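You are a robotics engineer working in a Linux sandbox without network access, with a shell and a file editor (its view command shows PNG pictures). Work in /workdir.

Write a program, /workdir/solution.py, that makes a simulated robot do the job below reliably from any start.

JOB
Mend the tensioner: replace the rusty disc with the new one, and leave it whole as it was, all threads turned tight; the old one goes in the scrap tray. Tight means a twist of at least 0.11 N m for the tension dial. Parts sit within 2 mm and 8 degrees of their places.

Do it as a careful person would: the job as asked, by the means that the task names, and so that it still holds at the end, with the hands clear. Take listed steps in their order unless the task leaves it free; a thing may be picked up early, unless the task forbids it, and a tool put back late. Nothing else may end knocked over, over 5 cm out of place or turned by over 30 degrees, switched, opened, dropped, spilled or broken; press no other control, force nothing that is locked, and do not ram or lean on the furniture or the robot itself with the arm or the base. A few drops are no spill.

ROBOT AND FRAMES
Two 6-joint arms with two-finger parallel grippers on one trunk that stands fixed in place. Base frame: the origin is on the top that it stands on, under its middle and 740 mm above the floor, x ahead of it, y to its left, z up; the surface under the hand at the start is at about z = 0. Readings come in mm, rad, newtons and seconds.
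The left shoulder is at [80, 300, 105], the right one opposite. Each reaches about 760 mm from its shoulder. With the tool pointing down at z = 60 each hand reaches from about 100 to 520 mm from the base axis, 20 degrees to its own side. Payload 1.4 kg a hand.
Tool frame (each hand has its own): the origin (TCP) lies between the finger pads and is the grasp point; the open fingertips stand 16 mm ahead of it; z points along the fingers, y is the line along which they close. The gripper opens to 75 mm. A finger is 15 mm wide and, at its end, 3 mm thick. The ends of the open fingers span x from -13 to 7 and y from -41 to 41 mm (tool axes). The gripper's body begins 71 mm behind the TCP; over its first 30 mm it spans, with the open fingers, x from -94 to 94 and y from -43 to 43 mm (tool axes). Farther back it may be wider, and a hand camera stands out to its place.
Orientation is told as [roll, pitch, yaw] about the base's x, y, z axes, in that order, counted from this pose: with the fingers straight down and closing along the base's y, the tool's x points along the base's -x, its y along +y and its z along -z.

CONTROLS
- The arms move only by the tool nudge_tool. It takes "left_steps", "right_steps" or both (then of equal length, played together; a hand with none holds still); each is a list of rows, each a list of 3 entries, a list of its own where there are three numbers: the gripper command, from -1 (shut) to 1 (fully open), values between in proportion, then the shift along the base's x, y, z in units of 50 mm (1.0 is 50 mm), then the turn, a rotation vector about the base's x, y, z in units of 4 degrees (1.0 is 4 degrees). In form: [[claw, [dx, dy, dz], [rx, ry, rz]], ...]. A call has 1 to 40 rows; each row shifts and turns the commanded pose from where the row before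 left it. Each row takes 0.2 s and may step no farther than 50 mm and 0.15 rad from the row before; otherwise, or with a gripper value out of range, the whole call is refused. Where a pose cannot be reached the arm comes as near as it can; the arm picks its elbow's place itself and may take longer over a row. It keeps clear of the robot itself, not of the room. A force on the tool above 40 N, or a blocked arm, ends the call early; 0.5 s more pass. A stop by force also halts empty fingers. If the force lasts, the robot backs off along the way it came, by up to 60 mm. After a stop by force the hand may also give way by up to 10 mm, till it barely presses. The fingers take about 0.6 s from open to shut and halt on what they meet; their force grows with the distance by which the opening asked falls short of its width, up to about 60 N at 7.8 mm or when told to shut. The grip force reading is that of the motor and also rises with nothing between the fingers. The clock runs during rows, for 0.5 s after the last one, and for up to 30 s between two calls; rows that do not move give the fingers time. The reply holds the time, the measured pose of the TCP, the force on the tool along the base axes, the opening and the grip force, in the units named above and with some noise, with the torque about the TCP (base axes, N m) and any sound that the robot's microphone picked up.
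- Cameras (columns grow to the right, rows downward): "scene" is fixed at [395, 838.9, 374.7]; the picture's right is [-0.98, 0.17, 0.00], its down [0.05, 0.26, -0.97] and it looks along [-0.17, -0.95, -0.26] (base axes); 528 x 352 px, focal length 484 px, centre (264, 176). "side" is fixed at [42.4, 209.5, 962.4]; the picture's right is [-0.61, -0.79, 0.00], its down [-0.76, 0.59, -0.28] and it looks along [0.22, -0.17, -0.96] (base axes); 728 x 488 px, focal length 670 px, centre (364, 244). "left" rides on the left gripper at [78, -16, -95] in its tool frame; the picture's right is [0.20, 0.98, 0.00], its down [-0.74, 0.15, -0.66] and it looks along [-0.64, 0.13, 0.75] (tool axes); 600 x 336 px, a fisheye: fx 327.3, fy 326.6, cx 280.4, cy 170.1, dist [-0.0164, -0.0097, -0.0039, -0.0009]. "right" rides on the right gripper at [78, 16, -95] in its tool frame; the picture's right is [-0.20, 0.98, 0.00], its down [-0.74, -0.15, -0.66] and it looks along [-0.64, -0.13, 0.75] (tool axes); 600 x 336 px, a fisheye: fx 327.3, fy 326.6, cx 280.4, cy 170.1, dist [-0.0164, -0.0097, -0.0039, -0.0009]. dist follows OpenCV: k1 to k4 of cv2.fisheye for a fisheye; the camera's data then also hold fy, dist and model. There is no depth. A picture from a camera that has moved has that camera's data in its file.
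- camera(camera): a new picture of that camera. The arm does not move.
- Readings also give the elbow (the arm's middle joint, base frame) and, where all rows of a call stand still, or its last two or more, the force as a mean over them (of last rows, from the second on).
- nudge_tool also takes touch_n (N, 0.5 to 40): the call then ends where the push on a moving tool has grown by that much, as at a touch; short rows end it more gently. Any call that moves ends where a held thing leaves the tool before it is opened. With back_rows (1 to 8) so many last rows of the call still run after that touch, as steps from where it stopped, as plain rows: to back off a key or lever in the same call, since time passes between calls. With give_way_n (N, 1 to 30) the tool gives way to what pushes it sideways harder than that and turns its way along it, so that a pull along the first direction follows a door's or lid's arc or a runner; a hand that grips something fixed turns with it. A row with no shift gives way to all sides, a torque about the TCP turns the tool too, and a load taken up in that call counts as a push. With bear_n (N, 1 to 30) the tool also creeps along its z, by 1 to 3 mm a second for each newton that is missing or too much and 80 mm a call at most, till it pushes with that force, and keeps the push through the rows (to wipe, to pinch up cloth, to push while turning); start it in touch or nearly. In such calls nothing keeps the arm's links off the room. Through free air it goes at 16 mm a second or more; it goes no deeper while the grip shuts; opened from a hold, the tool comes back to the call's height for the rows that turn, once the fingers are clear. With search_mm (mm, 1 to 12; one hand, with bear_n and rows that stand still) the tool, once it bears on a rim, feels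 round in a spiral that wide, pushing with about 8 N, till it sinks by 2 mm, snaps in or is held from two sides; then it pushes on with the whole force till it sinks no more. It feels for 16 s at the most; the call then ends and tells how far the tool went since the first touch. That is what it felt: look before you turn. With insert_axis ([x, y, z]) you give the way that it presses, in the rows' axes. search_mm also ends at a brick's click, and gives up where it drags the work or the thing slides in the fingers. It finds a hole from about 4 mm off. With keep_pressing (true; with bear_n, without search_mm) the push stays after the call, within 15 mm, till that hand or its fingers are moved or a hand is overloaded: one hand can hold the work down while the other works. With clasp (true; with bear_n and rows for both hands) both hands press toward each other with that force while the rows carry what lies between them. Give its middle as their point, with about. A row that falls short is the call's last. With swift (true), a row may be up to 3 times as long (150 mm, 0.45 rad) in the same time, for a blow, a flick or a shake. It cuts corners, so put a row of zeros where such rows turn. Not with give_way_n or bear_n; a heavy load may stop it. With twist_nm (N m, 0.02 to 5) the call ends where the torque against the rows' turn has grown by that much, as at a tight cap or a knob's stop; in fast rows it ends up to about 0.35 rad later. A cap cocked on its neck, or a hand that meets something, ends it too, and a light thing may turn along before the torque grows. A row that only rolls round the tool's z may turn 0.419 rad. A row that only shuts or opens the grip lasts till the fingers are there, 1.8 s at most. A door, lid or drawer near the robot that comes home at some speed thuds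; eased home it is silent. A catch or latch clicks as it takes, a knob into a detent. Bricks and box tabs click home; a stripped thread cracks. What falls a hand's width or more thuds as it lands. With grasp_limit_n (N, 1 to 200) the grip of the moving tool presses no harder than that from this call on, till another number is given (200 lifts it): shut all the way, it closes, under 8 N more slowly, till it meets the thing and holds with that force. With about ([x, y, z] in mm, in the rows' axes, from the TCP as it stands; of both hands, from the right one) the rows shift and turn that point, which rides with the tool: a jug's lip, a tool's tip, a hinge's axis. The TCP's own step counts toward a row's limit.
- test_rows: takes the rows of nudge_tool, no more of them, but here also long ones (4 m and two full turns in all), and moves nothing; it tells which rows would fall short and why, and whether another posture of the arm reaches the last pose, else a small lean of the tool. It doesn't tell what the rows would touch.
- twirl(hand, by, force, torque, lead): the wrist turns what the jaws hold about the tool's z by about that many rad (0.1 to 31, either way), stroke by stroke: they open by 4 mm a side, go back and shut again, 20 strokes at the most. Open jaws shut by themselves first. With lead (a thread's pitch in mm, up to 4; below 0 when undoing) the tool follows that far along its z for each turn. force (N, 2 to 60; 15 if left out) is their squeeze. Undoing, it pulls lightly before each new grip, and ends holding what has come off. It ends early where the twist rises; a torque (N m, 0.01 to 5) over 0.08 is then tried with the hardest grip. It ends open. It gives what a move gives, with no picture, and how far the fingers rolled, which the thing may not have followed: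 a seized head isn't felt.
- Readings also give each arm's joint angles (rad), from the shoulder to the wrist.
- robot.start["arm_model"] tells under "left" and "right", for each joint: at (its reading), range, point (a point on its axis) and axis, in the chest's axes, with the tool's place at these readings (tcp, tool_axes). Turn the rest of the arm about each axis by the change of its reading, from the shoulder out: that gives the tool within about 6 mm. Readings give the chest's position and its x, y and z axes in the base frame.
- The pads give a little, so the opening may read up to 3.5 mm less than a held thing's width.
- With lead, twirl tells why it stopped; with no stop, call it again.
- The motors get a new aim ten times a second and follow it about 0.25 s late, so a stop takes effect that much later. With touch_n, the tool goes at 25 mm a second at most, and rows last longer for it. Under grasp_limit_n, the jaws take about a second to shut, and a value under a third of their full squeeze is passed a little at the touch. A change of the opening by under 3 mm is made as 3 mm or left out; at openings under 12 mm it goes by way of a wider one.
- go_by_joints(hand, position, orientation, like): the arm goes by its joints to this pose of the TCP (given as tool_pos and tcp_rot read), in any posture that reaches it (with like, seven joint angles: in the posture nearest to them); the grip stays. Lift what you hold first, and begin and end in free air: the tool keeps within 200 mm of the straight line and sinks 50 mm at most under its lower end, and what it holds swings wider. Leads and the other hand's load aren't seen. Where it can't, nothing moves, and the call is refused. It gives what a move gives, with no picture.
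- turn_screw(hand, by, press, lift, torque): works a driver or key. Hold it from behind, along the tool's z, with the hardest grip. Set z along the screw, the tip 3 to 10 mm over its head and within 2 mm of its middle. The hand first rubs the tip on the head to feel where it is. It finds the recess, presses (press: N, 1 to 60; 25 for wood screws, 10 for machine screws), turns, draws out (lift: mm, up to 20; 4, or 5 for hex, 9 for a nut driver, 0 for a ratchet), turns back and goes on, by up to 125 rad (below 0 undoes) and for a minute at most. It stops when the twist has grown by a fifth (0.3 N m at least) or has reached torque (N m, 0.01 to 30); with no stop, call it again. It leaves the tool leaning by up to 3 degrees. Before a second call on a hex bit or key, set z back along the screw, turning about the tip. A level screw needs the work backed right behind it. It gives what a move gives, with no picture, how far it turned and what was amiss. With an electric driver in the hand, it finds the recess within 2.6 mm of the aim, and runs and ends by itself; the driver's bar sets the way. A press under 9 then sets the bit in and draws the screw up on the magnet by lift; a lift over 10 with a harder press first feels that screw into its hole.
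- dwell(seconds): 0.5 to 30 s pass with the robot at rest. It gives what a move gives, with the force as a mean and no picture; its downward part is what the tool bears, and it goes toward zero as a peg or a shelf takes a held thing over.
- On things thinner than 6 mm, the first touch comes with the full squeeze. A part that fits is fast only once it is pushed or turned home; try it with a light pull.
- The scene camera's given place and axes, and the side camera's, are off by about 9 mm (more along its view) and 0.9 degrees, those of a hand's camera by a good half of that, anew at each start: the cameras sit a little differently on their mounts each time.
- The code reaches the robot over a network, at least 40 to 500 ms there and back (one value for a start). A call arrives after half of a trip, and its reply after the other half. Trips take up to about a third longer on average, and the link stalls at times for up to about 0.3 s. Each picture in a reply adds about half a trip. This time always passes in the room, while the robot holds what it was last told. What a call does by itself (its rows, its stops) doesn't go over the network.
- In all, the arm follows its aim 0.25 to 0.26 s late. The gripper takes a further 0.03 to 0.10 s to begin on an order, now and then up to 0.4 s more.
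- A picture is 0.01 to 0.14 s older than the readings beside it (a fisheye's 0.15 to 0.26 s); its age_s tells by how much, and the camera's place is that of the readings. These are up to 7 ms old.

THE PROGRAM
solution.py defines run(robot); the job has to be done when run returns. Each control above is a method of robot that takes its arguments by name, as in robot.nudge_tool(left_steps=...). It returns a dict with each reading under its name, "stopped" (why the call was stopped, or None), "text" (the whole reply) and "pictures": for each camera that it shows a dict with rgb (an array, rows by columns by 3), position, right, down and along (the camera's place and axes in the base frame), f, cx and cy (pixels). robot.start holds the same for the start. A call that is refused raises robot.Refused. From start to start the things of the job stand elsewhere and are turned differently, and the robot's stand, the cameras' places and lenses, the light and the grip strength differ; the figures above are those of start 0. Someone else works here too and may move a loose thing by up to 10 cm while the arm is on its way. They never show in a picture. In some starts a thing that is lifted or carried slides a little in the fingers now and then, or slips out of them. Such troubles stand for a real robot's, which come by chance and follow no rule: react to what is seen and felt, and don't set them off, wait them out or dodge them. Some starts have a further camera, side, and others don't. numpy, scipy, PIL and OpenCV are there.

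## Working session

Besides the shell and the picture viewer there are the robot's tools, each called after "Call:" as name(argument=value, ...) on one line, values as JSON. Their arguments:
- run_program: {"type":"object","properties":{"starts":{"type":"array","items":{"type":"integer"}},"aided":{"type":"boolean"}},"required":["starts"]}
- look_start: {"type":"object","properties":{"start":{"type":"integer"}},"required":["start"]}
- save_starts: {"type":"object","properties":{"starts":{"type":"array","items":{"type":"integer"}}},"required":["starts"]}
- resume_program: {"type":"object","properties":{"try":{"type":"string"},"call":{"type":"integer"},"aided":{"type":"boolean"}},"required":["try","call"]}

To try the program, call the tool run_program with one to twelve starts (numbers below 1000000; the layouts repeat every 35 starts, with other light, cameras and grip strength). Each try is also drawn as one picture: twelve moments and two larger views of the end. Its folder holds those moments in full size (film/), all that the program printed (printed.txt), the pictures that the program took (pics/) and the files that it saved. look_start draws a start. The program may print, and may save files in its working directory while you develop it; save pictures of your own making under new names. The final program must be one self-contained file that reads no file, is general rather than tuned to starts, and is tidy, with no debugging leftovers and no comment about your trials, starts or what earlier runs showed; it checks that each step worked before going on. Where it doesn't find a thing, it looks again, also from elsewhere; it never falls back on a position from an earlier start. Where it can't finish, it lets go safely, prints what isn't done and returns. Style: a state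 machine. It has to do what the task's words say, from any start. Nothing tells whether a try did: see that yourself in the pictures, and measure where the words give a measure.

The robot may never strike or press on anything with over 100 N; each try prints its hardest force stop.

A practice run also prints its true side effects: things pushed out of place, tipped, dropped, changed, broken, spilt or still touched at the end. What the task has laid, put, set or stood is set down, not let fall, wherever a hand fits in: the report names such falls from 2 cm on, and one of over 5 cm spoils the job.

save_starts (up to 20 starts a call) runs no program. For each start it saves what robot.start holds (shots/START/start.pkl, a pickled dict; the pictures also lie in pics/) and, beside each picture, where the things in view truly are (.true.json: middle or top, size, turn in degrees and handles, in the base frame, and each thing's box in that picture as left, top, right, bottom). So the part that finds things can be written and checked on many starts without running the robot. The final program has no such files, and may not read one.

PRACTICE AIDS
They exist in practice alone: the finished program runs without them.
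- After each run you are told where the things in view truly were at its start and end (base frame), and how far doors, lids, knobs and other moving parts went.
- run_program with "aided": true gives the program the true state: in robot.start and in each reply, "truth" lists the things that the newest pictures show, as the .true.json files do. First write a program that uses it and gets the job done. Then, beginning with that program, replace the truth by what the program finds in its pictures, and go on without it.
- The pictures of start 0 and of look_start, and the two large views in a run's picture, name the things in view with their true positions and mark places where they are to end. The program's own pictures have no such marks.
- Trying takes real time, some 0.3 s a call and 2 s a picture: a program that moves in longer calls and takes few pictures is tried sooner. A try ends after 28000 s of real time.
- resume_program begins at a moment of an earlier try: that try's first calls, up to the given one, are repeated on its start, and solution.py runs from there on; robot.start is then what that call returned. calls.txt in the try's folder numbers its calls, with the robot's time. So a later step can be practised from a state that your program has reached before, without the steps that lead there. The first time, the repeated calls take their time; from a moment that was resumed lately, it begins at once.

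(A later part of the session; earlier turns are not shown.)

```bash
cd /workdir && ls && cat src/a_base.py
```

```text
exp
pics
runs
shots
solution.py
src
start0
tmp
tools
"""Mend the needle tensioner: strip the post that carries the rusty disc, scrap that disc,
put the new one in its place, build the stack up again and turn the dial tight.

Lengths are in mm and angles in rad. The arm's readings are some millimetres and degrees off,
so every fine step is steered by the hand camera, which fits edge models of the tensioner,
of the fingers and of the parts to its pictures.
"""
from collections import namedtuple

import cv2
import numpy as np
from numpy.linalg import inv, norm
from scipy import ndimage
from scipy.spatial.transform import Rotation

# ---------------------------------------------------------------- geometry

DOWN = np.diag([-1.0, 1.0, -1.0])
UP = np.array([0.0, 0.0, 1.0])


def frame(rot, pos):
    out = np.eye(4)
    out[:3, :3], out[:3, 3] = rot, pos
    return out


def carry(pose, points):
    return np.asarray(points, float) @ pose[:3, :3].T + pose[:3, 3]


def turn(rotvec):
    return cv2.Rodrigues(np.array(rotvec, float))[0]


def rotvec_of(rot):
    return Rotation.from_matrix(rot).as_rotvec()


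def upright(pos, yaw=0.0):
    return frame(turn([0, 0, yaw]), pos)


def tool_down(pos, yaw, lean=0.0):
    """A tool pose with the fingers down; lean swings their tips away from the camera."""
    return frame(turn([0, 0, yaw]) @ turn([0, -lean, 0]) @ DOWN, pos)


def shifted(pose, by):
    """The pose moved by by[:3] and turned about its own origin by by[3:], both in the outer axes."""
    by = np.r_[by, np.zeros(6 - len(by))]
    return frame(turn(by[3:]) @ pose[:3, :3], pose[:3, 3] + by[:3])


def gap(to, start):
    """The six numbers that shifted() needs to get from start to to."""
    return np.r_[to[:3, 3] - start[:3, 3], rotvec_of(to[:3, :3] @ start[:3, :3].T)]


def heading(angle):
    return np.array([np.cos(angle), np.sin(angle), 0.0])


def wrapped(angle, period=2 * np.pi):
    return (angle + period / 2) % period - period / 2


def at_height(point, z):
    return np.array([point[0], point[1], z], float)


# ---------------------------------------------------------------- pictures

class Picture:
    """A white-balanced picture with its lens model and colour features."""

    def __init__(self, data):
        self.focal = np.array([data["f"], data.get("fy", data["f"])], float)
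        self.centre = np.array([data["cx"], data["cy"]], float) - 0.5
        self.dist = data.get("dist") if data.get("model") == "fisheye" else None
        left, _, right = np.linalg.svd(np.array([data["right"], data["down"], data["along"]], float).T)
        self.given = frame(left @ right, data["position"])
        self.pose = self.given
        raw = np.asarray(data["rgb"], np.float32)[..., :3]
        self.shape = raw.shape[:2]
        pixels = raw[::3, ::3].reshape(-1, 3)
        light = pixels.sum(1)
        pixels = pixels[light >= np.median(light)]
        self.rgb = cv2.GaussianBlur(raw / np.maximum(np.median(pixels, 0), 1), (0, 0), 0.7)
        r, g, b = cv2.split(self.rgb)
        light = (r + g + b) / 3
        self.features = {"blue": b - r, "wood": r - b, "yellow": (r + g) / 2 - b, "green": g - (r + b) / 2,
                         "red": r - (g + b) / 2, "light": light, "dark": -light}

    def project(self, points):
        """Pixels of points given in the camera's axes."""
        points = np.asarray(points, float)
        if self.dist is None:
            return points[..., :2] / np.maximum(points[..., 2:], 1e-3) * self.focal + self.centre
        radius = np.maximum(np.hypot(points[..., 0], points[..., 1]), 1e-9)
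        angle = np.minimum(np.arctan2(radius, points[..., 2]), 1.35)
        return points[..., :2] * (angle * self._bend(angle) / radius)[..., None] * self.focal + self.centre

    def _bend(self, angle):
        square, k = angle * angle, self.dist
        return 1 + square * (k[0] + square * (k[1] + square * (k[2] + square * k[3])))

    def rays(self, pixels):
        """Unit rays, in the camera's axes, through pixels."""
        flat = (np.asarray(pixels, float) - self.centre) / self.focal
        radius = np.maximum(norm(flat, axis=-1), 1e-9)
        angle = np.arctan(radius)
        if self.dist is not None:
            angle = radius
            for _ in range(8):
                angle = radius / self._bend(np.minimum(angle, 1.35))
        return np.concatenate([flat * (np.sin(angle) / radius)[..., None], np.cos(angle)[..., None]], -1)

    def pixels_of(self, points):
        return self.project(carry(inv(self.pose), points))

    def on_level(self, pixels, z):
        """Where the rays through pixels meet the level plane at height z."""
        rays = self.rays(pixels) @ self.pose[:3, :3].T
        return self.pose[:3, 3] + rays * ((z - self.pose[2, 3]) / np.minimum(rays[..., 2], -1e-3))[..., None]

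    def inside(self, pixels, margin=0):
        return ((pixels >= margin) & (pixels <= np.array(self.shape[::-1]) - 1 - margin)).all(-1)

    def sample(self, image, pixels, outside=0.0):
        return ndimage.map_coordinates(image, [pixels[..., 1], pixels[..., 0]], order=1, cval=outside,
                                       output=np.float32)

    def cover(self, bodies, margin):
        """A mask of what convex bodies, given as points in the camera's axes, hide."""
        mask = np.zeros(self.shape, np.uint8)
        for body in bodies:
            cv2.fillConvexPoly(mask, cv2.convexHull(self.project(body).round().astype(np.int32)), 1)
        return cv2.dilate(mask, cv2.getStructuringElement(cv2.MORPH_ELLIPSE, (2 * margin + 1,) * 2))

    def slopes(self, feature, pixels, normals, reach):
        """How steeply a feature falls along each normal, in half pixels from -reach to reach."""
        steps = np.arange(-reach - 1, reach + 1.01, 0.5)
        points = pixels[:, None] + steps[None, :, None] * normals[:, None]
        sideways = (normals[:, ::-1] * [-1, 1])[:, None]
        images = cv2.split(self.rgb) if feature == "any" else [self.features[feature]]
        values = np.array([sum(self.sample(image, points + side * sideways) for side in (-1, 0, 1)) / 3
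                           for image in images])
        falls = values[..., :-4] - values[..., 4:]
        return np.sqrt((falls ** 2).mean(0)) if feature == "any" else falls[0]

    def steps(self, feature, pixels, normals, reach):
        """Offset and strength of the steepest fall of a feature along each normal."""
        falls = self.slopes(feature, pixels, normals, reach + 0.5)
        before, peak, after = falls[:, :-2], falls[:, 1:-1], falls[:, 2:]
        offsets = np.linspace(-reach, reach, peak.shape[1])
        peaks = np.where((peak >= before) & (peak >= after), peak, 0)
        pick = np.arange(len(pixels)), np.argmax(peaks * (1 - 0.4 * (offsets / reach) ** 2), 1)
        bend = np.minimum(before[pick] - 2 * peak[pick] + after[pick], -1e-9)
        return offsets[pick[1]] + 0.25 * np.clip((before[pick] - after[pick]) / bend, -1, 1), peaks[pick]


# ---------------------------------------------------------------- edge models and their fit

# Points on an edge, its direction there, the side on which the feature is high, and the layer:
# an edge is hidden where a mask is greater than its layer.
Edge = namedtuple("Edge", "feature points along inward layer")
Fit = namedtuple("Fit", "x pose hits share spread")


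def line(feature, start, end, inward, count, layer=0):
    start, end = np.array(start, float), np.array(end, float)
    points = start + (np.arange(count)[:, None] + 0.5) / count * (end - start)
    return Edge(feature, points, np.tile((end - start) / norm(end - start), (count, 1)),
                np.tile(np.array(inward, float), (count, 1)), layer)


def arc(feature, centre, radius, count, span=(0, 2 * np.pi), outside=False, layer=0):
    angles = span[0] + (span[1] - span[0]) * (np.arange(count) + 0.5) / count
    out = np.stack([np.cos(angles), np.sin(angles), 0 * angles], 1)
    return Edge(feature, np.array(centre, float) + radius * out, np.cross(UP, out), out if outside else -out, layer)


def drum_outline(feature, axis, radius, foot, top, eye, count=14, layer=0):
    """The outline of an upright cylinder as seen from eye, which is above it."""
    towards = eye[:2] - axis[:2]
    middle = np.arctan2(towards[1], towards[0])
    half = np.arccos(min(0.99, radius / max(norm(towards), 1e-6)))
    edges = [arc(feature, at_height(axis, foot), radius, count, (middle - 0.9 * half, middle + 0.9 * half),
                 layer=layer),
             arc(feature, at_height(axis, top), radius, count,
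                 (middle + 1.1 * half, middle + 2 * np.pi - 1.1 * half), layer=layer)]
    if top - foot > 5:
        for side in (heading(middle + half), heading(middle - half)):
            edges.append(line(feature, at_height(axis, foot + 1) + radius * side,
                              at_height(axis, top - 1) + radius * side, -side, 4, layer))
    return edges


def drum(axis, radius, foot, top):
    return np.concatenate([arc("", at_height(axis, z), radius, 16).points for z in (foot, top)])


def lay_edges(picture, edges, pose, mask):
    """Points, pixels, outward normals and features of the edge points that can be seen."""
    points, along, inward = (np.concatenate([getattr(edge, name) for edge in edges])
                             for name in ("points", "along", "inward"))
    features, layers = (np.concatenate([[getattr(edge, name)] * len(edge.points) for edge in edges])
                        for name in ("feature", "layer"))
    pixels = picture.project(carry(pose, points))
    tangents = picture.project(carry(pose, points + 0.1 * along)) - pixels
    normals = tangents[:, ::-1] * [-1, 1] / np.maximum(norm(tangents, axis=1), 1e-9)[:, None]
    normals *= -np.sign(((picture.project(carry(pose, points + 0.1 * inward)) - pixels) * normals).sum(1))[:, None]
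    seen = picture.inside(pixels, 4)
    if mask is not None:
        seen &= picture.sample(mask, pixels) <= layers
    return points[seen], pixels[seen], normals[seen], features[seen]


def fit_edges(picture, model, place, sigma, reaches, mask=None, start=None, contrast=0.05):
    """Find the x for which the edges model(eye), put into the camera's axes by place(x), lie on the picture's.

    x is drawn towards zero with the spreads sigma; mask(pose) tells what is hidden.
    """
    sigma = np.array(sigma, float)
    x = np.zeros(len(sigma)) if start is None else np.array(start, float)
    hits, share, spread = 0, 0.0, sigma
    for reach in reaches:
        pose = place(x)
        points, pixels, normals, features = lay_edges(picture, model(inv(pose)[:3, 3]), pose,
                                                      mask(pose) if mask else None)
        offsets, strength = np.zeros((2, len(points)))
        for feature in set(features):
            same = features == feature
            offsets[same], strength[same] = picture.steps(feature, pixels[same], normals[same], reach)
        found = strength > contrast
        if found.sum() < 6:
            return Fit(x, pose, 0, 0.0, sigma)
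        points, normals = points[found], normals[found]
        targets = (pixels[found] * normals).sum(1) + offsets[found]
        trust = np.minimum(strength[found] / (3 * contrast), 1)

        def misses(values):
            return (picture.project(carry(place(values), points)) * normals).sum(1) - targets

        miss = misses(x)
        slope = np.array([(misses(x + step) - miss) * 1e3 for step in np.diag(sigma * 1e-3)]).T
        move = np.zeros(len(x))
        for scale in np.geomspace(reach / 2, max(reach / 6, 0.4), 6):
            weight = trust / (1 + ((miss + slope @ move) / scale) ** 2) / max(reach / 4, 0.7) ** 2
            information = slope.T @ (slope * weight[:, None]) + np.eye(len(x))
            move = -np.linalg.solve(information, slope.T @ (weight * miss) + x / sigma)
        x = x + move * sigma
        hits = int((abs(misses(x)) < 0.8).sum())
        share, spread = hits / len(found), np.sqrt(np.diag(inv(information))) * sigma
    return Fit(x, place(x), hits, share, spread)


def best_shift(picture, edges, pose, shifts, mask=None, cap=0.25, width=1.2):
    """Which of the shifts (in the camera's axes) lays the edges on the clearest steps, and its mean contrast."""
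    points, _, normals, features = lay_edges(picture, edges, pose, mask)
    score = np.zeros(len(shifts))
    for feature in set(features):
        same = features == feature
        pixels = picture.project(carry(pose, points[same])[None] + shifts[:, None])
        images = cv2.split(picture.rgb) if feature == "any" else [picture.features[feature]]
        falls = np.array([picture.sample(image, pixels - width * normals[same])
                          - picture.sample(image, pixels + width * normals[same]) for image in images])
        falls = np.sqrt((falls ** 2).mean(0)) if feature == "any" else falls[0]
        score += (np.clip(falls, -cap, cap) * picture.inside(pixels, 2 + width)).sum(1)
    best = np.argmax(score)
    return shifts[best], score[best] / max(len(points), 1)


def grid(*axes):
    """All points of a grid; each axis is given as (reach, pitch)."""
    ticks = [np.arange(-int(reach / pitch), int(reach / pitch) + 1) * pitch for reach, pitch in axes]
    return np.stack(np.meshgrid(*ticks), -1).reshape(-1, len(axes)).astype(float)
```

```bash
cd /workdir && cat src/b_models.py src/c_parts.py
```

```text
# ---------------------------------------------------------------- the fingers and the tensioner

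FINGER_TIP = 16.0    # ahead of the TCP
FINGER_FRONT = 6.0   # the fingers' flat side, towards the camera


def finger_edges(width):
    edges = []
    for side in (-1, 1):
        def spot(back, out, up):
            return [FINGER_FRONT - back, side * (width / 2 + out), FINGER_TIP - up]

        edges += [line("dark", spot(0, 3.25, 2), spot(0, 6.73, 22), [0, -side, 0], 12),
                  line("dark", spot(0, 0.9, 0), spot(0, 2.1, 0), [0, 0, -1], 3),
                  line("dark", spot(2, 0.05, 0.05), spot(9, 0.05, 0.05), [0, side, 0], 5),
                  line("dark", spot(12.7, 0.05, 2), spot(23.95, 0.1, 14), [0, side, 0], 10)]
    return edges


def finger_bodies(width):
    """Convex pieces that hold the two fingers, in the tool's axes."""
    cuts = [(16, -5, 3.2), (-8, -25, 7.5), (-30, -45, 17), (-56, -60, 32), (-75, -60, 32)]
    bodies = []
    for side in (-1, 1):
        rings = [[[x, side * (width / 2 + y), z] for x, y in ((FINGER_FRONT, 0), (FINGER_FRONT, thick), (back, 0))]
                 for z, back, thick in cuts]
        bodies += [np.array(lower + upper) for lower, upper in zip(rings, rings[1:])]
    return bodies


def fit_mount(picture, width, given):
    """The camera's true pose in the tool's axes, from the open fingertips."""
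    edges = finger_edges(width)
    coarse, _ = best_shift(picture, edges, inv(given), grid((11, 1), (11, 1), (24, 2)), width=2.0)
    fit = fit_edges(picture, lambda eye: edges, lambda x: inv(shifted(given, x)), [20] * 3 + [0.012] * 3,
                    (4, 3, 2, 2), start=np.r_[-given[:3, :3] @ coarse, 0, 0, 0])
    return fit._replace(pose=inv(fit.pose))


# The tensioner's axes: origin on the table between the posts, x towards the green post, y away from the label.
POSTS = {"yellow": np.array([-42.0, 0, 0]), "green": np.array([42.0, 0, 0])}
BASE_HALF = (85.15, 39.75)
BASE_TOP = 16.0
DIAL_TOP = 114.1


def base_edges(eye):
    """Where the blue base meets the table and the steel plate."""
    (long, wide), low, high = BASE_HALF, 0.55, BASE_TOP
    edges = []
    for side in (-1, 1):
        z = low if side * eye[1] > wide else high
        edges.append(line("blue", [3 - long, side * wide, z], [long - 3, side * wide, z], [0, -side, 0], 40))
        y = side * (28.87 if side * eye[1] > 28 else 28.0)
        edges.append(line("blue", [-72, y, 24.45], [72, y, 24.45], [0, side, 0], 30))
        edges.append(line("blue", [side * 75.2, -25, 24.45], [side * 75.2, 25, 24.45], [side, 0, 0], 12))
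        z = low if side * eye[0] > 107.25 else 3.6
        edges.append(line("blue", [side * 107.25, -9.5, z], [side * 107.25, 9.5, z], [-side, 0, 0], 6))
        for flank in (-1, 1):
            z = low if side * eye[0] > long else high
            clear = 24 if z == high and flank * eye[1] > 0 else 15
            edges.append(line("blue", [side * long, flank * clear, z], [side * long, flank * 37, z], [-side, 0, 0], 6))
            z = low if flank * eye[1] > 11.7 else 3.6
            edges.append(line("blue", [side * 95, flank * 11.7, z], [side * 105, flank * 11.7, z], [0, -flank, 0], 4))
    return edges


def dial_edges(colour, axis, top, eye, layer=0):
    return drum_outline(colour, axis, 16.0, top - 15.6, top - 0.8, eye, layer=layer) + [
        arc(colour, at_height(axis, top), 11.0, 20, outside=True, layer=layer)]


def stack_bodies(axis, top=DIAL_TOP):
    """Convex pieces that hold a post with what is stacked on it up to top."""
    shapes = [(10, 24, 46), (16, 50, 61), (12, 61, 98), (16, 98, DIAL_TOP)]
    return [drum(axis, 3.5, 46, 112)] + [drum(axis, radius, foot, min(head, top))
                                         for radius, foot, head in shapes if foot < top]


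def fit_tensioner(picture, guess, tops, in_front, sigma, reaches, pivot=(0, 0, 60)):
    """The tensioner's pose in the camera's axes.

    tops tells how high each post is stacked; in_front masks the fingers and what they hold.
    """
    about = upright(pivot)

    def model(eye):
        edges = base_edges(eye)
        for colour, top in tops.items():
            if top == DIAL_TOP:
                edges += dial_edges(colour, POSTS[colour], top, eye, layer=1)
        return edges

    def mask(pose):
        bodies = [carry(pose, body) for colour, top in tops.items() for body in stack_bodies(POSTS[colour], top)]
        return np.maximum(picture.cover(bodies, 3), 2 * in_front)

    return fit_edges(picture, model, lambda x: guess @ shifted(about, x) @ inv(about), sigma, reaches, mask)


# ---------------------------------------------------------------- the parts

ORIGIN = np.zeros(3)
POST_TOP = 108.0

# seat: height of the underside on the post; width: where the fingers take it;
# clear: how far above the underside the fingertips stay.
Part = namedtuple("Part", "name seat height radius width clear edges")


def hole(radius, z, feature="any"):
    return arc(feature, [0, 0, z], radius, 12, outside=True)


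def yellow_dial_edges(eye):
    return dial_edges("yellow", ORIGIN, 16.1, eye)


def white_collar_edges(eye):
    return drum_outline("any", ORIGIN, 11.0, 0.3, 7.8, eye, 16) + [hole(3.3, 8.0)]


def spring_edges(eye):
    return drum_outline("yellow", ORIGIN, 6.3, 0.7, 15.3, eye, 10)


def black_collar_edges(eye):
    return drum_outline("dark", ORIGIN, 12.0, 0.3, 7.7, eye, 16)


def upper_disc_edges(eye):
    return drum_outline("any", ORIGIN, 16.0, 1.0, 2.8, eye, 22)


def lower_disc_edges(eye):
    return drum_outline("any", ORIGIN, 16.0, 7.2, 9.0, eye, 22) + [hole(3.2, 10.0)]


DIAL = Part("tension dial", 98, 16, 16, 32, 2.5, yellow_dial_edges)
WHITE_COLLAR = Part("spring collar", 90, 8, 11, 22, 1.2, white_collar_edges)
SPRING = Part("tension spring", 74, 16, 6.5, 13, 3.0, spring_edges)
BLACK_COLLAR = Part("release collar", 66, 8, 12, 24, 1.2, black_collar_edges)
UPPER_DISC = Part("disc", 56, 10, 16, 16, 4.5, upper_disc_edges)
RUSTY_DISC = Part("rusty disc", 46, 10, 16, 32, 3.0, lower_disc_edges)
NEW_DISC = RUSTY_DISC._replace(name="new disc")


def fit_part(picture, part, guess, sigma, search, mask):
    """The part's pose near guess, both in the axes of picture.pose; sigma is for its place and its two tilts."""
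    camera = inv(picture.pose)
    start = np.zeros(5)
    if search:
        moves = grid((search, 0.7), (search, 0.7), (min(2 * sigma[2], 4), 2))
        shift, _ = best_shift(picture, part.edges(inv(camera @ guess)[:3, 3]), camera @ guess,
                              moves @ camera[:3, :3].T, mask, cap=0.15)
        start[:3] = shift @ camera[:3, :3]
    fit = fit_edges(picture, part.edges, lambda x: camera @ shifted(guess, x), sigma, (3, 2, 2),
                    lambda pose: mask, start, contrast=0.025)
    return fit._replace(pose=shifted(guess, fit.x))
```

```bash
cd /workdir && cat exp/arm1.py exp/e5.py exp/e6.py exp/g7.py
```

```text
import pickle, builtins
np.set_printoptions(precision=2, suppress=True, linewidth=170)
_f=None
def print(*a,**k):
    global _f
    _f=_f or open('log.txt','w',buffering=1); builtins.print(*a,file=_f,**k)
class Arm:
    def __init__(s,robot,side):
        s.r=robot; s.side=side; s.last=robot.start; s.grip=1.0; s.err=np.zeros(6); s.q1=0; s.n=0; s.held=[]
        s.tops={'yellow':DIAL_TOP,'green':DIAL_TOP}
    def g(s,k): return s.last[s.side+'_'+k]
    @property
    def read(s): return frame(Rotation.from_euler('xyz',s.g('tcp_rot')).as_matrix()@DOWN,s.g('tool_pos'))
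    @property
    def pose(s): return shifted(s.read,s.err)
    def call(s,rows,tag='',**kw):
        s.last=s.r.nudge_tool(**{s.side+'_steps':rows},**kw); s.show(tag)
    def show(s,tag):
        P=s.pose
        print(f"{tag} t{s.last['time']}",'p',P[:3,3],'tilt',np.degrees(P[:2,2]),'F',s.g('wrist_force'),'T',s.g('wrist_torque'),'w',s.g('grip_width'),s.g('grip_force'),(s.last['stopped'] or '')[-90:],*[f'{k}:{v}' for k,v in s.last.items() if 'reach' in k or 'sound' in k or 'heard' in k])
    def rows(s,d,step=25,tail=0):
        d=np.r_[d,np.zeros(6-len(d))]; n=int(max(1,np.ceil(norm(d[:3])/step),np.ceil(norm(d[3:])/.14)))
        return [[s.grip,list(d[:3]/n/50),list(np.degrees(d[3:])/n/4)]]*n+[[s.grip,[0,0,0],[0,0,0]]]*tail
    def by(s,d,step=25,tail=0,tag='by',**kw): s.call(s.rows(d,step,tail),tag,**kw)
    def go(s,P,step=25,tail=0,tag='go',**kw): s.by(gap(shifted(P,-s.err),s.read),step,tail,tag,**kw)
    def jaw(s,w,n=3,**kw):
        s.grip=float(np.clip(w/37.5-1,-1,1)); s.by([0,0,0],tail=n,tag='jaw',**kw)
    def pic(s,name=None,cam=None):
        r=s.r.camera(camera=cam or s.side); d=dict(s.last); d['pictures']=r['pictures']; d['truth']=r.get('truth'); d['est']=s.pose; d['mount']=getattr(s,'mount',None)
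        s.n+=1; pickle.dump(d,open(f'{s.n:03d}{name or ""}.pkl','wb')); p=Picture(r['pictures'][cam or s.side])
        if hasattr(s,'mount'): p.pose=s.pose@s.mount
        s.truth=r.get('truth')
        return p
    def locate(s,name=None,wide=False):
        p=s.pic(name); front=p.cover([carry(inv(s.mount),b) for b in finger_bodies(s.g('grip_width'))+s.held],4)
        f=fit_tensioner(p,inv(p.pose)@s.W,s.tops,front,[10]*3+[.06]*3 if wide else [2]*3+[.01]*3,(25,20,15,10,6,4,3,2) if wide else (6,4,2,2))
        e=gap(s.W@inv(f.pose)@inv(s.mount),s.read); print('  loc',f.hits,round(f.share,2),'err',e[:3],np.degrees(e[3:]),'->',shifted(s.read,e)[:3,3])
        if f.hits>25: s.err=e
        return p
    def servo(s,P,tol=.4,n=6,name=None):
        for i in range(n):
            s.go(P,step=10,tail=1); s.locate(name); d=gap(P,s.pose); 0
            if norm(d[:2])<tol and abs(d[2])<2*tol: break
    def tr(s,*names):
        s.truth=s.r.camera(camera='side')['truth']
        for t in s.truth or []:
            if t['name'] in names and norm(np.array(t.get('centre',[0,0,0]))[:2]-[250,73])>3: print('   truth',t['name'],t['centre'],t['yaw'],t['tilt'])
def setup7(robot):
    L=Arm(robot,'left'); L.W=upright([279.5,102.5,0],np.radians(-135))
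    L.mount=shifted(np.array([[0.2012, -0.7394, -0.6425, 78.0408], [0.9796, 0.1515, 0.1324, -15.7458], [-0.0005, -0.656, 0.7548, -94.3104], [0.0, 0.0, 0.0, 1.0]]),[-2.1,1.0,-2.1,.002,0,-.002])
    u,_,v=np.linalg.svd(L.mount[:3,:3]); L.mount[:3,:3]=u@v
    L.err=np.r_[5,7,3,np.radians([3.4,.9,-1.2])]
    L.post=carry(L.W,POSTS['yellow']); L.yaw=np.radians(-45)
    return L
def dial_fit(L,p,z):
    front=p.cover([carry(inv(L.mount),b) for b in finger_bodies(L.g('grip_width'))],3)
    cam=inv(L.pose@L.mount)
    f=fit_edges(p,lambda eye:dial_edges('yellow',np.zeros(3),0,eye),lambda x:cam@shifted(upright(at_height(L.post,z)),np.r_[x,0]),[3,3,5,.05,.05],(12,8,4,2,2),lambda pose:front)
    print('  dial',f.hits,f.x[:3]+[0,0,z],np.degrees(f.x[3:]),f.spread[:3]); return z+f.x[2]
def fmask(L,p,m=2): return p.cover([carry(inv(L.mount),b) for b in finger_bodies(L.g('grip_width'))],m)
def pick(L,part,xy,z0=0,force=25):
    yaw=np.radians(-10); e0=L.err.copy()
    L.jaw(min(75,2*part.radius+20),n=0); c=np.array([*xy,z0],float)
    L.go(tool_down(at_height(c,135),yaw)); L.go(tool_down(at_height(c,60),yaw),tail=1)
    p=L.pic(); f=fit_part(p,part,upright(c),[10,10,2,.01,.01],16,fmask(L,p)); c=f.pose[:3,3]; print('  part',f.hits,c)
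    for k in range(2):
        L.go(tool_down(c+[0,0,16+part.clear],yaw),step=10,tail=1)
        p=L.pic('pre'); f=fit_part(p,part,upright(c),[3,3,2,.01,.01],3,fmask(L,p)); c=f.pose[:3,3]; print('  part',f.hits,c,'in tool',carry(inv(L.pose),c))
    L.jaw(0,n=0,grasp_limit_n=force); L.inhand=inv(L.pose)@upright(c); L.inhand[1,3]=0
    L.go(tool_down(at_height(c,135),yaw),step=12); L.held=[carry(L.inhand,drum(ORIGIN,part.radius,0,part.height))]
def seehand(L,p,part,sz=.4):
    p.pose=L.pose@L.mount
    f=fit_part(p,part,L.pose@L.inhand,[2,2,sz,.03,.03],0,fmask(L,p)); print('  held',f.hits,'tool',carry(inv(L.pose),f.pose[:3,3]),'post',f.pose[:3,3]-L.post,'tilt',np.degrees(f.pose[:2,2])); return f.pose
PARTS=[('tension dial',98,16,32,2),('spring collar',90,8,22,1.5),('tension spring',74,16,13,4),('release collar',66,8,24,1.5),('disc',56,10,16,4.2),('rusty disc',46,10,32,3)]
SPOTS=[(330,260),(290,290),(370,300),(330,330),(290,360),(250,250)]
def run(robot):
    L=setup7(robot); P=lambda z,y=0:tool_down(at_height(L.post,z),L.yaw+np.radians(y))
    L.by([-20,0,30]); L.go(P(143)); L.locate(wide=True); L.go(P(140)); L.locate(); L.jaw(50); L.servo(P(116),n=2)
    z=116; L.tops['yellow']=114
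    for k in range(14):
        L.go(P(z,-120),tag=f'back{k}')
        L.jaw(0,n=0,grasp_limit_n=20)
        z+=.4; L.go(P(z,24),tag='turn')
        if k>=7:
            z0=L.pose[2,3]; L.by([0,0,8],step=4,tail=1,tag='pull'); L.locate('s')
            if L.pose[2,3]>z+5.5: break
            L.by([0,0,-8])
        L.jaw(46,n=0)
    for i,(name,foot,h,d,tip) in enumerate(PARTS):
        if i:
            L.jaw(d+18 if name!='disc' else 42,n=0); L.go(P(135)); L.locate('top'); L.servo(P(foot+tip+16),n=3,tol=.5); L.jaw(0,n=1,grasp_limit_n=15); L.locate('grip')
        L.tops['yellow']=foot; L.held=[drum(np.zeros(3),16,tip+16-h,tip+16)]
        L.go(P(135),step=6,tag='lift'); L.locate('held'); L.tr(name)
        S=lambda z:tool_down([*SPOTS[i],z],np.radians(-10))
        L.go(S(140)); L.pic('carry'); L.go(S(tip+16+10)); L.by([0,0,-25],step=2,touch_n=3,tag='touch'); L.pic('down')
        L.jaw(d+16,n=1); L.held=[]; L.by([0,0,25],step=8); L.pic('park'); L.tr(name); L.go(S(140))
    L.jaw(75); L.go(P(140)); L.locate('bare'); L.go(P(110)); L.locate('bare')
    L.go(tool_down(at_height(L.post,90)-15*heading(L.yaw),L.yaw,.4)); L.pic('bare')
    L.go(P(140))
def run(robot):
    L=setup7(robot); L.err[:3]=[3.3,7.9,0]; L.tops['yellow']=46; P=lambda z,y=0:tool_down(at_height(L.post,z),L.yaw+np.radians(y))
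    r=robot.test_rows(left_steps=[[1,[-3,2.6,0],[0,0,0]],[1,[0,0,-2.3],[0,0,0]]]); print({k:v for k,v in r.items() if k!='truth'})
    r=robot.test_rows(left_steps=[[1,[0,1,0],[0,0,0]]]); print({k:v for k,v in r.items() if k!='truth'})
    L.locate(); part=RUSTY_DISC
    pick(L,part,(250,251)); L.go(P(135)); 
    def align(off):
        for k in range(4):
            p=L.locate(); H=seehand(L,p,part); d=at_height(L.post,POST_TOP+2)+[*off,0]-H[:3,3]
            if norm(d[:2])<.4 and abs(d[2])<1.2: break
            L.by(d,step=10,tail=1)
    for off in [(0,0),(0,0),(.7,0),(0,1.2),(-1.2,0),(1.5,-1.5)]:
        print('==== off',off); align(off)
        L.by([0,0,-8],step=2,tail=1,tag='down'); p=L.locate('dn'); H=seehand(L,p,part)
        if H[2,3]>POST_TOP-2.5:
            L.by([0,0,4]); L.call([[L.grip,[0,0,0],[0,0,0]]]*3,'search',bear_n=4,search_mm=4); print([l for l in L.last['text'].split('\n') if not l.startswith(('left_','right_','chest','time'))]); p=L.locate('se'); H=seehand(L,p,part)
        L.tr(part.name); L.go(P(133),step=10)
exec(open('src/a_base.py').read()+open('src/b_models.py').read()+open('exp/arm1.py').read())
print=builtins.print
import glob
class Rb: start=pickle.load(open('shots/7/start.pkl','rb'))
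L=setup7(Rb); am=Rb.start['arm_model']['left']
def chain(q):
    M=np.eye(4); out=[]
    for a,p,q0,qi in zip(am['axis'],am['point'],am['at'],q):
        a=np.array(a); p=np.array(p)+[0,0,105]
        if not a.any(): continue
        out.append((M[:3,:3]@a,carry(M,p))); R=turn(a/norm(a)*(qi-q0)); M=M@frame(R,p-R@p)
    return out
A=[];B=[];Q=[]
for d,C in pickle.load(open('tmp/poses.pkl','rb')):
    L.last=d; A.append(np.array([np.r_[np.cross(a,L.read[:3,3]-p),a] for a,p in chain(d['left_joint angles'])]).T); B.append(gap(C@inv(L.mount),L.read)); Q.append(L.read[:3,3])
n0=len(A)
for f in sorted(glob.glob('runs/008_start7/*.pkl')):
    if not any(k in f for k in('top','held','bare')): continue
    d=pickle.load(open(f,'rb')); L.last=d; p=Picture(d['pictures']['left']); p.pose=d['est']@L.mount
    front=p.cover([carry(inv(L.mount),b) for b in finger_bodies(L.g('grip_width'))+[drum(np.zeros(3),16,0,16)]],4)
    ft=fit_tensioner(p,inv(p.pose)@L.W,{'yellow':98,'green':DIAL_TOP},front,[5]*3+[.03]*3,(15,10,6,4,2,2))
    A.append(np.array([np.r_[np.cross(a,L.read[:3,3]-p),a] for a,p in chain(d['left_joint angles'])]).T); B.append(gap(L.W@inv(ft.pose)@inv(L.mount),L.read)); Q.append(L.read[:3,3])
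w=np.r_[1,1,1,300,300,300]; X=[np.hstack([a,np.eye(6)[:,:3]]) for a in A]
pr=np.diag(1/np.r_[[.04]*6,[20]*3])*.5
x=np.linalg.lstsq(np.vstack([a*w[:,None] for a in X]+[pr]),np.concatenate([b*w for b in B]+[np.zeros(9)]),rcond=None)[0]; print(np.degrees(x[:6]),x[6:])
r=np.array([b-a@x for a,b in zip(X,B)]); r[:,3:]=np.degrees(r[:,3:]); print(r.std(0),abs(r).max(0)); print(r[:n0].mean(0),r[n0:].mean(0))
for f,t in zip(sorted(glob.glob('runs/008_start7/*down.pkl')),[(326,255),(286,285),(364,291),(327,320),(286,349),(248,247)]):
    d=pickle.load(open(f,'rb')); L.last=d; a=np.array([np.r_[np.cross(a,L.read[:3,3]-p),a] for a,p in chain(d['left_joint angles'])]).T
    e=np.hstack([a,np.eye(6)[:,:3]])@x; P=shifted(L.read,e); print(P[:3,3]-[*t,0],np.degrees(P[:2,2]))
```

```bash
cd /workdir && ls exp tools tmp runs | head -150; cat tools/*.py tools/*.sh; ls shots/7 shots/7/pics; cat shots/7/pics/*side*.true.json | head -c 5000
```

```text
exp:
arm1.py
e1.py
e2.py
e3.py
e4.py
e5.py
e6.py
g1.py
g2.py
g3.py
g4.py
g5.py
g6.py
g7.py
g8.py
g9.py
lib0.py
vis0.py

runs:
001_start0
004_start7
005_start7
006_start7
007_start7
008_start7
009_start7

tmp:
m.png
m1.png
m2.png
m3.png
ov0.png
ov1.png
poses.pkl

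tools:
crop.py
last.sh
mont.py
mp.py
overview.py
import sys, cv2, numpy as np
# out  scale  file x0 y0 x1 y1 ...
out=sys.argv[1]; sc=float(sys.argv[2]); a=sys.argv[3:]; ims=[]
for i in range(0,len(a),5):
    im=cv2.imread(a[i]); x0,y0,x1,y1=map(int,a[i+1:i+5])
    im=cv2.resize(im[y0:y1,x0:x1],None,fx=sc,fy=sc,interpolation=cv2.INTER_CUBIC)
    im=(255*(im/255.)**0.55).astype(np.uint8)
    for x in range((x0+19)//20*20,x1,20): cv2.putText(im,str(x),(int((x-x0+.5)*sc)-10,12),0,0.35,(0,255,255),1); cv2.line(im,(int((x-x0+.5)*sc),14),(int((x-x0+.5)*sc),20),(0,255,255))
    for y in range((y0+19)//20*20,y1,20): cv2.putText(im,str(y),(8,int((y-y0+.5)*sc)+4),0,0.35,(0,255,255),1); cv2.line(im,(0,int((y-y0+.5)*sc)),(6,int((y-y0+.5)*sc)),(0,255,255))
    ims.append(im)
h=max(i.shape[0] for i in ims)
cv2.imwrite(out,np.hstack([cv2.copyMakeBorder(i,0,h-i.shape[0],0,4,0) for i in ims]))
import sys, cv2, numpy as np
out=sys.argv[1]; cols=int(sys.argv[2]); sc=float(sys.argv[3]); fs=sys.argv[4:]
ims=[]
for f in fs:
    im=cv2.imread(f); im=cv2.resize(im,None,fx=sc,fy=sc,interpolation=cv2.INTER_CUBIC if sc>1 else cv2.INTER_AREA)
    im=(255*(im/255.)**0.7).astype(np.uint8)
    cv2.putText(im,f.split('/')[-1][:-4],(5,15),0,0.5,(0,255,255),1); ims.append(im)
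h=max(i.shape[0] for i in ims); w=max(i.shape[1] for i in ims)
ims=[cv2.copyMakeBorder(i,0,h-i.shape[0],0,w-i.shape[1],0) for i in ims]
while len(ims)%cols: ims.append(np.zeros_like(ims[0]))
cv2.imwrite(out,np.vstack([np.hstack(ims[r*cols:(r+1)*cols]) for r in range(len(ims)//cols)]))
import sys, cv2, numpy as np, pickle
out=sys.argv[1]; cols=int(sys.argv[2]); sc=float(sys.argv[3]); fs=sys.argv[4:]
ims=[]
for f in fs:
    d=pickle.load(open(f,'rb')); im=list(d['pictures'].values())[0]['rgb'][...,::-1]
    cv2.imwrite(f[:-4]+'.png',im)
    im=cv2.resize(im,None,fx=sc,fy=sc,interpolation=cv2.INTER_CUBIC if sc>1 else cv2.INTER_AREA)
    im=(255*(im/255.)**0.7).astype(np.uint8)
    cv2.putText(im,f.split('/')[-1][:-4],(5,15),0,0.5,(0,255,255),1); ims.append(im)
h=max(i.shape[0] for i in ims); w=max(i.shape[1] for i in ims)
ims=[cv2.copyMakeBorder(i,0,h-i.shape[0],0,w-i.shape[1],0) for i in ims]
while len(ims)%cols: ims.append(np.zeros_like(ims[0]))
cv2.imwrite(out,np.vstack([np.hstack(ims[r*cols:(r+1)*cols]) for r in range(len(ims)//cols)]))
import pickle, glob, json, os, numpy as np, cv2
ims=[]
for i in range(35):
    p=f'shots/{i}/start.pkl'
    if not os.path.exists(p): continue
    s=pickle.load(open(p,'rb'))
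    t=''
    f=f'shots/{i}/pics/000_scene.true.json'
    if os.path.exists(f):
        T=json.load(open(f))['things']
        t=[(x['name'][:6],[int(v) for v in x.get('centre',x.get('top'))],int(x['yaw'])) for x in T if x['name'] in('new disc','rusty disc','tension dial','scrap tray')]
    print(i,'side' in s['pictures'],np.round(s['pictures']['scene']['position']).astype(int), s['pictures']['scene']['rgb'].shape[:2], np.round(s['pictures']['side']['position']).astype(int) if 'side' in s['pictures'] else '',np.round(s['left_tool_pos']).astype(int),np.round(s['right_tool_pos']).astype(int),t)
    im=cv2.resize(s['pictures']['scene']['rgb'][...,::-1],(396,264),interpolation=cv2.INTER_AREA)
    cv2.putText(im,str(i),(5,20),0,0.7,(0,255,255),2)
    ims.append(im)
while len(ims)%20: ims.append(np.zeros_like(ims[0]))
for k in range(len(ims)//20):
    cv2.imwrite(f'tmp/ov{k}.png',np.vstack([np.hstack(ims[k*20+r*5:k*20+r*5+5]) for r in range(4)]))
ls -d /workdir/runs/*|tail -1
shots/7:
pics
start.pkl

shots/7/pics:
000_left.json
000_left.png
000_left.true.json
000_right.json
000_right.png
000_right.true.json
000_scene.json
000_scene.png
000_scene.true.json
000_side.json
000_side.png
000_side.true.json
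{"time_s": 0.0, "things": [{"name": "felt washer", "centre": [309.0, 132.0, 44.0], "size": [19.0, 19.0, 4.0], "yaw": -135.0, "tilt": 0, "foot_top_z": [42.0, 46.0]}, {"name": "new disc", "centre": [427.0, 123.0, 13.0], "size": [32.0, 32.0, 10.0], "yaw": -170.0, "tilt": 180, "foot_top_z": [8.0, 18.0], "box": [362, 337, 381, 352]}, {"name": "disc", "centre": [309.0, 132.0, 61.0], "size": [32.0, 32.0, 10.0], "yaw": -135.0, "tilt": 0, "foot_top_z": [56.0, 66.0], "box": [402, 285, 420, 296]}, {"name": "release collar", "centre": [309.0, 132.0, 70.0], "size": [24.0, 24.0, 8.0], "yaw": -135.0, "tilt": 0, "foot_top_z": [66.0, 74.0], "box": [404, 279, 418, 290]}, {"name": "tension spring", "centre": [309.0, 132.0, 82.0], "size": [13.0, 13.0, 16.0], "yaw": -135.0, "tilt": 0, "foot_top_z": [74.0, 90.0], "box": [407, 279, 415, 285]}, {"name": "spring collar", "centre": [309.0, 132.0, 94.0], "size": [22.0, 22.0, 8.0], "yaw": -135.0, "tilt": 0, "foot_top_z": [90.0, 98.0]}, {"name": "felt washer", "centre": [250.0, 73.0, 44.0], "size": [19.0, 19.0, 4.0], "yaw": -135.0, "tilt": 0, "foot_top_z": [42.0, 46.0]}, {"name": "disc", "centre": [250.0, 73.0, 51.0], "size": [32.0, 32.0, 10.0], "yaw": -135.0, "tilt": 180, "foot_top_z": [46.0, 56.0]}, {"name": "disc", "centre": [250.0, 73.0, 61.0], "size": [32.0, 32.0, 10.0], "yaw": -135.0, "tilt": 0, "foot_top_z": [56.0, 66.0], "box": [390, 257, 407, 266]}, {"name": "release collar", "centre": [250.0, 73.0, 70.0], "size": [24.0, 24.0, 8.0], "yaw": -135.0, "tilt": 0, "foot_top_z": [66.0, 74.0], "box": [392, 251, 405, 261]}, {"name": "tension spring", "centre": [250.0, 73.0, 82.0], "size": [13.0, 13.0, 16.0], "yaw": -135.0, "tilt": 0, "foot_top_z": [74.0, 90.0]}, {"name": "spring collar", "centre": [250.0, 73.0, 94.0], "size": [22.0, 22.0, 8.0], "yaw":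 -135.0, "tilt": 0, "foot_top_z": [90.0, 98.0]}, {"name": "tension dial", "centre": [309.0, 132.0, 106.0], "size": [32.0, 32.0, 16.0], "yaw": -135.0, "tilt": 0, "foot_top_z": [98.0, 114.0], "box": [402, 259, 421, 278]}, {"name": "tension dial", "centre": [250.0, 73.0, 106.0], "size": [32.0, 32.0, 16.0], "yaw": -135.0, "tilt": 0, "foot_top_z": [98.0, 114.0], "box": [390, 232, 408, 249]}, {"name": "rusty disc", "centre": [309.0, 132.0, 51.0], "size": [32.0, 32.0, 10.0], "yaw": -135.0, "tilt": 180, "foot_top_z": [46.0, 56.0], "box": [402, 291, 420, 297]}, {"name": "scrap tray", "top": [138.0, -81.0, 4.0], "size": [110.0, 80.0], "yaw": -135.0}]}
```

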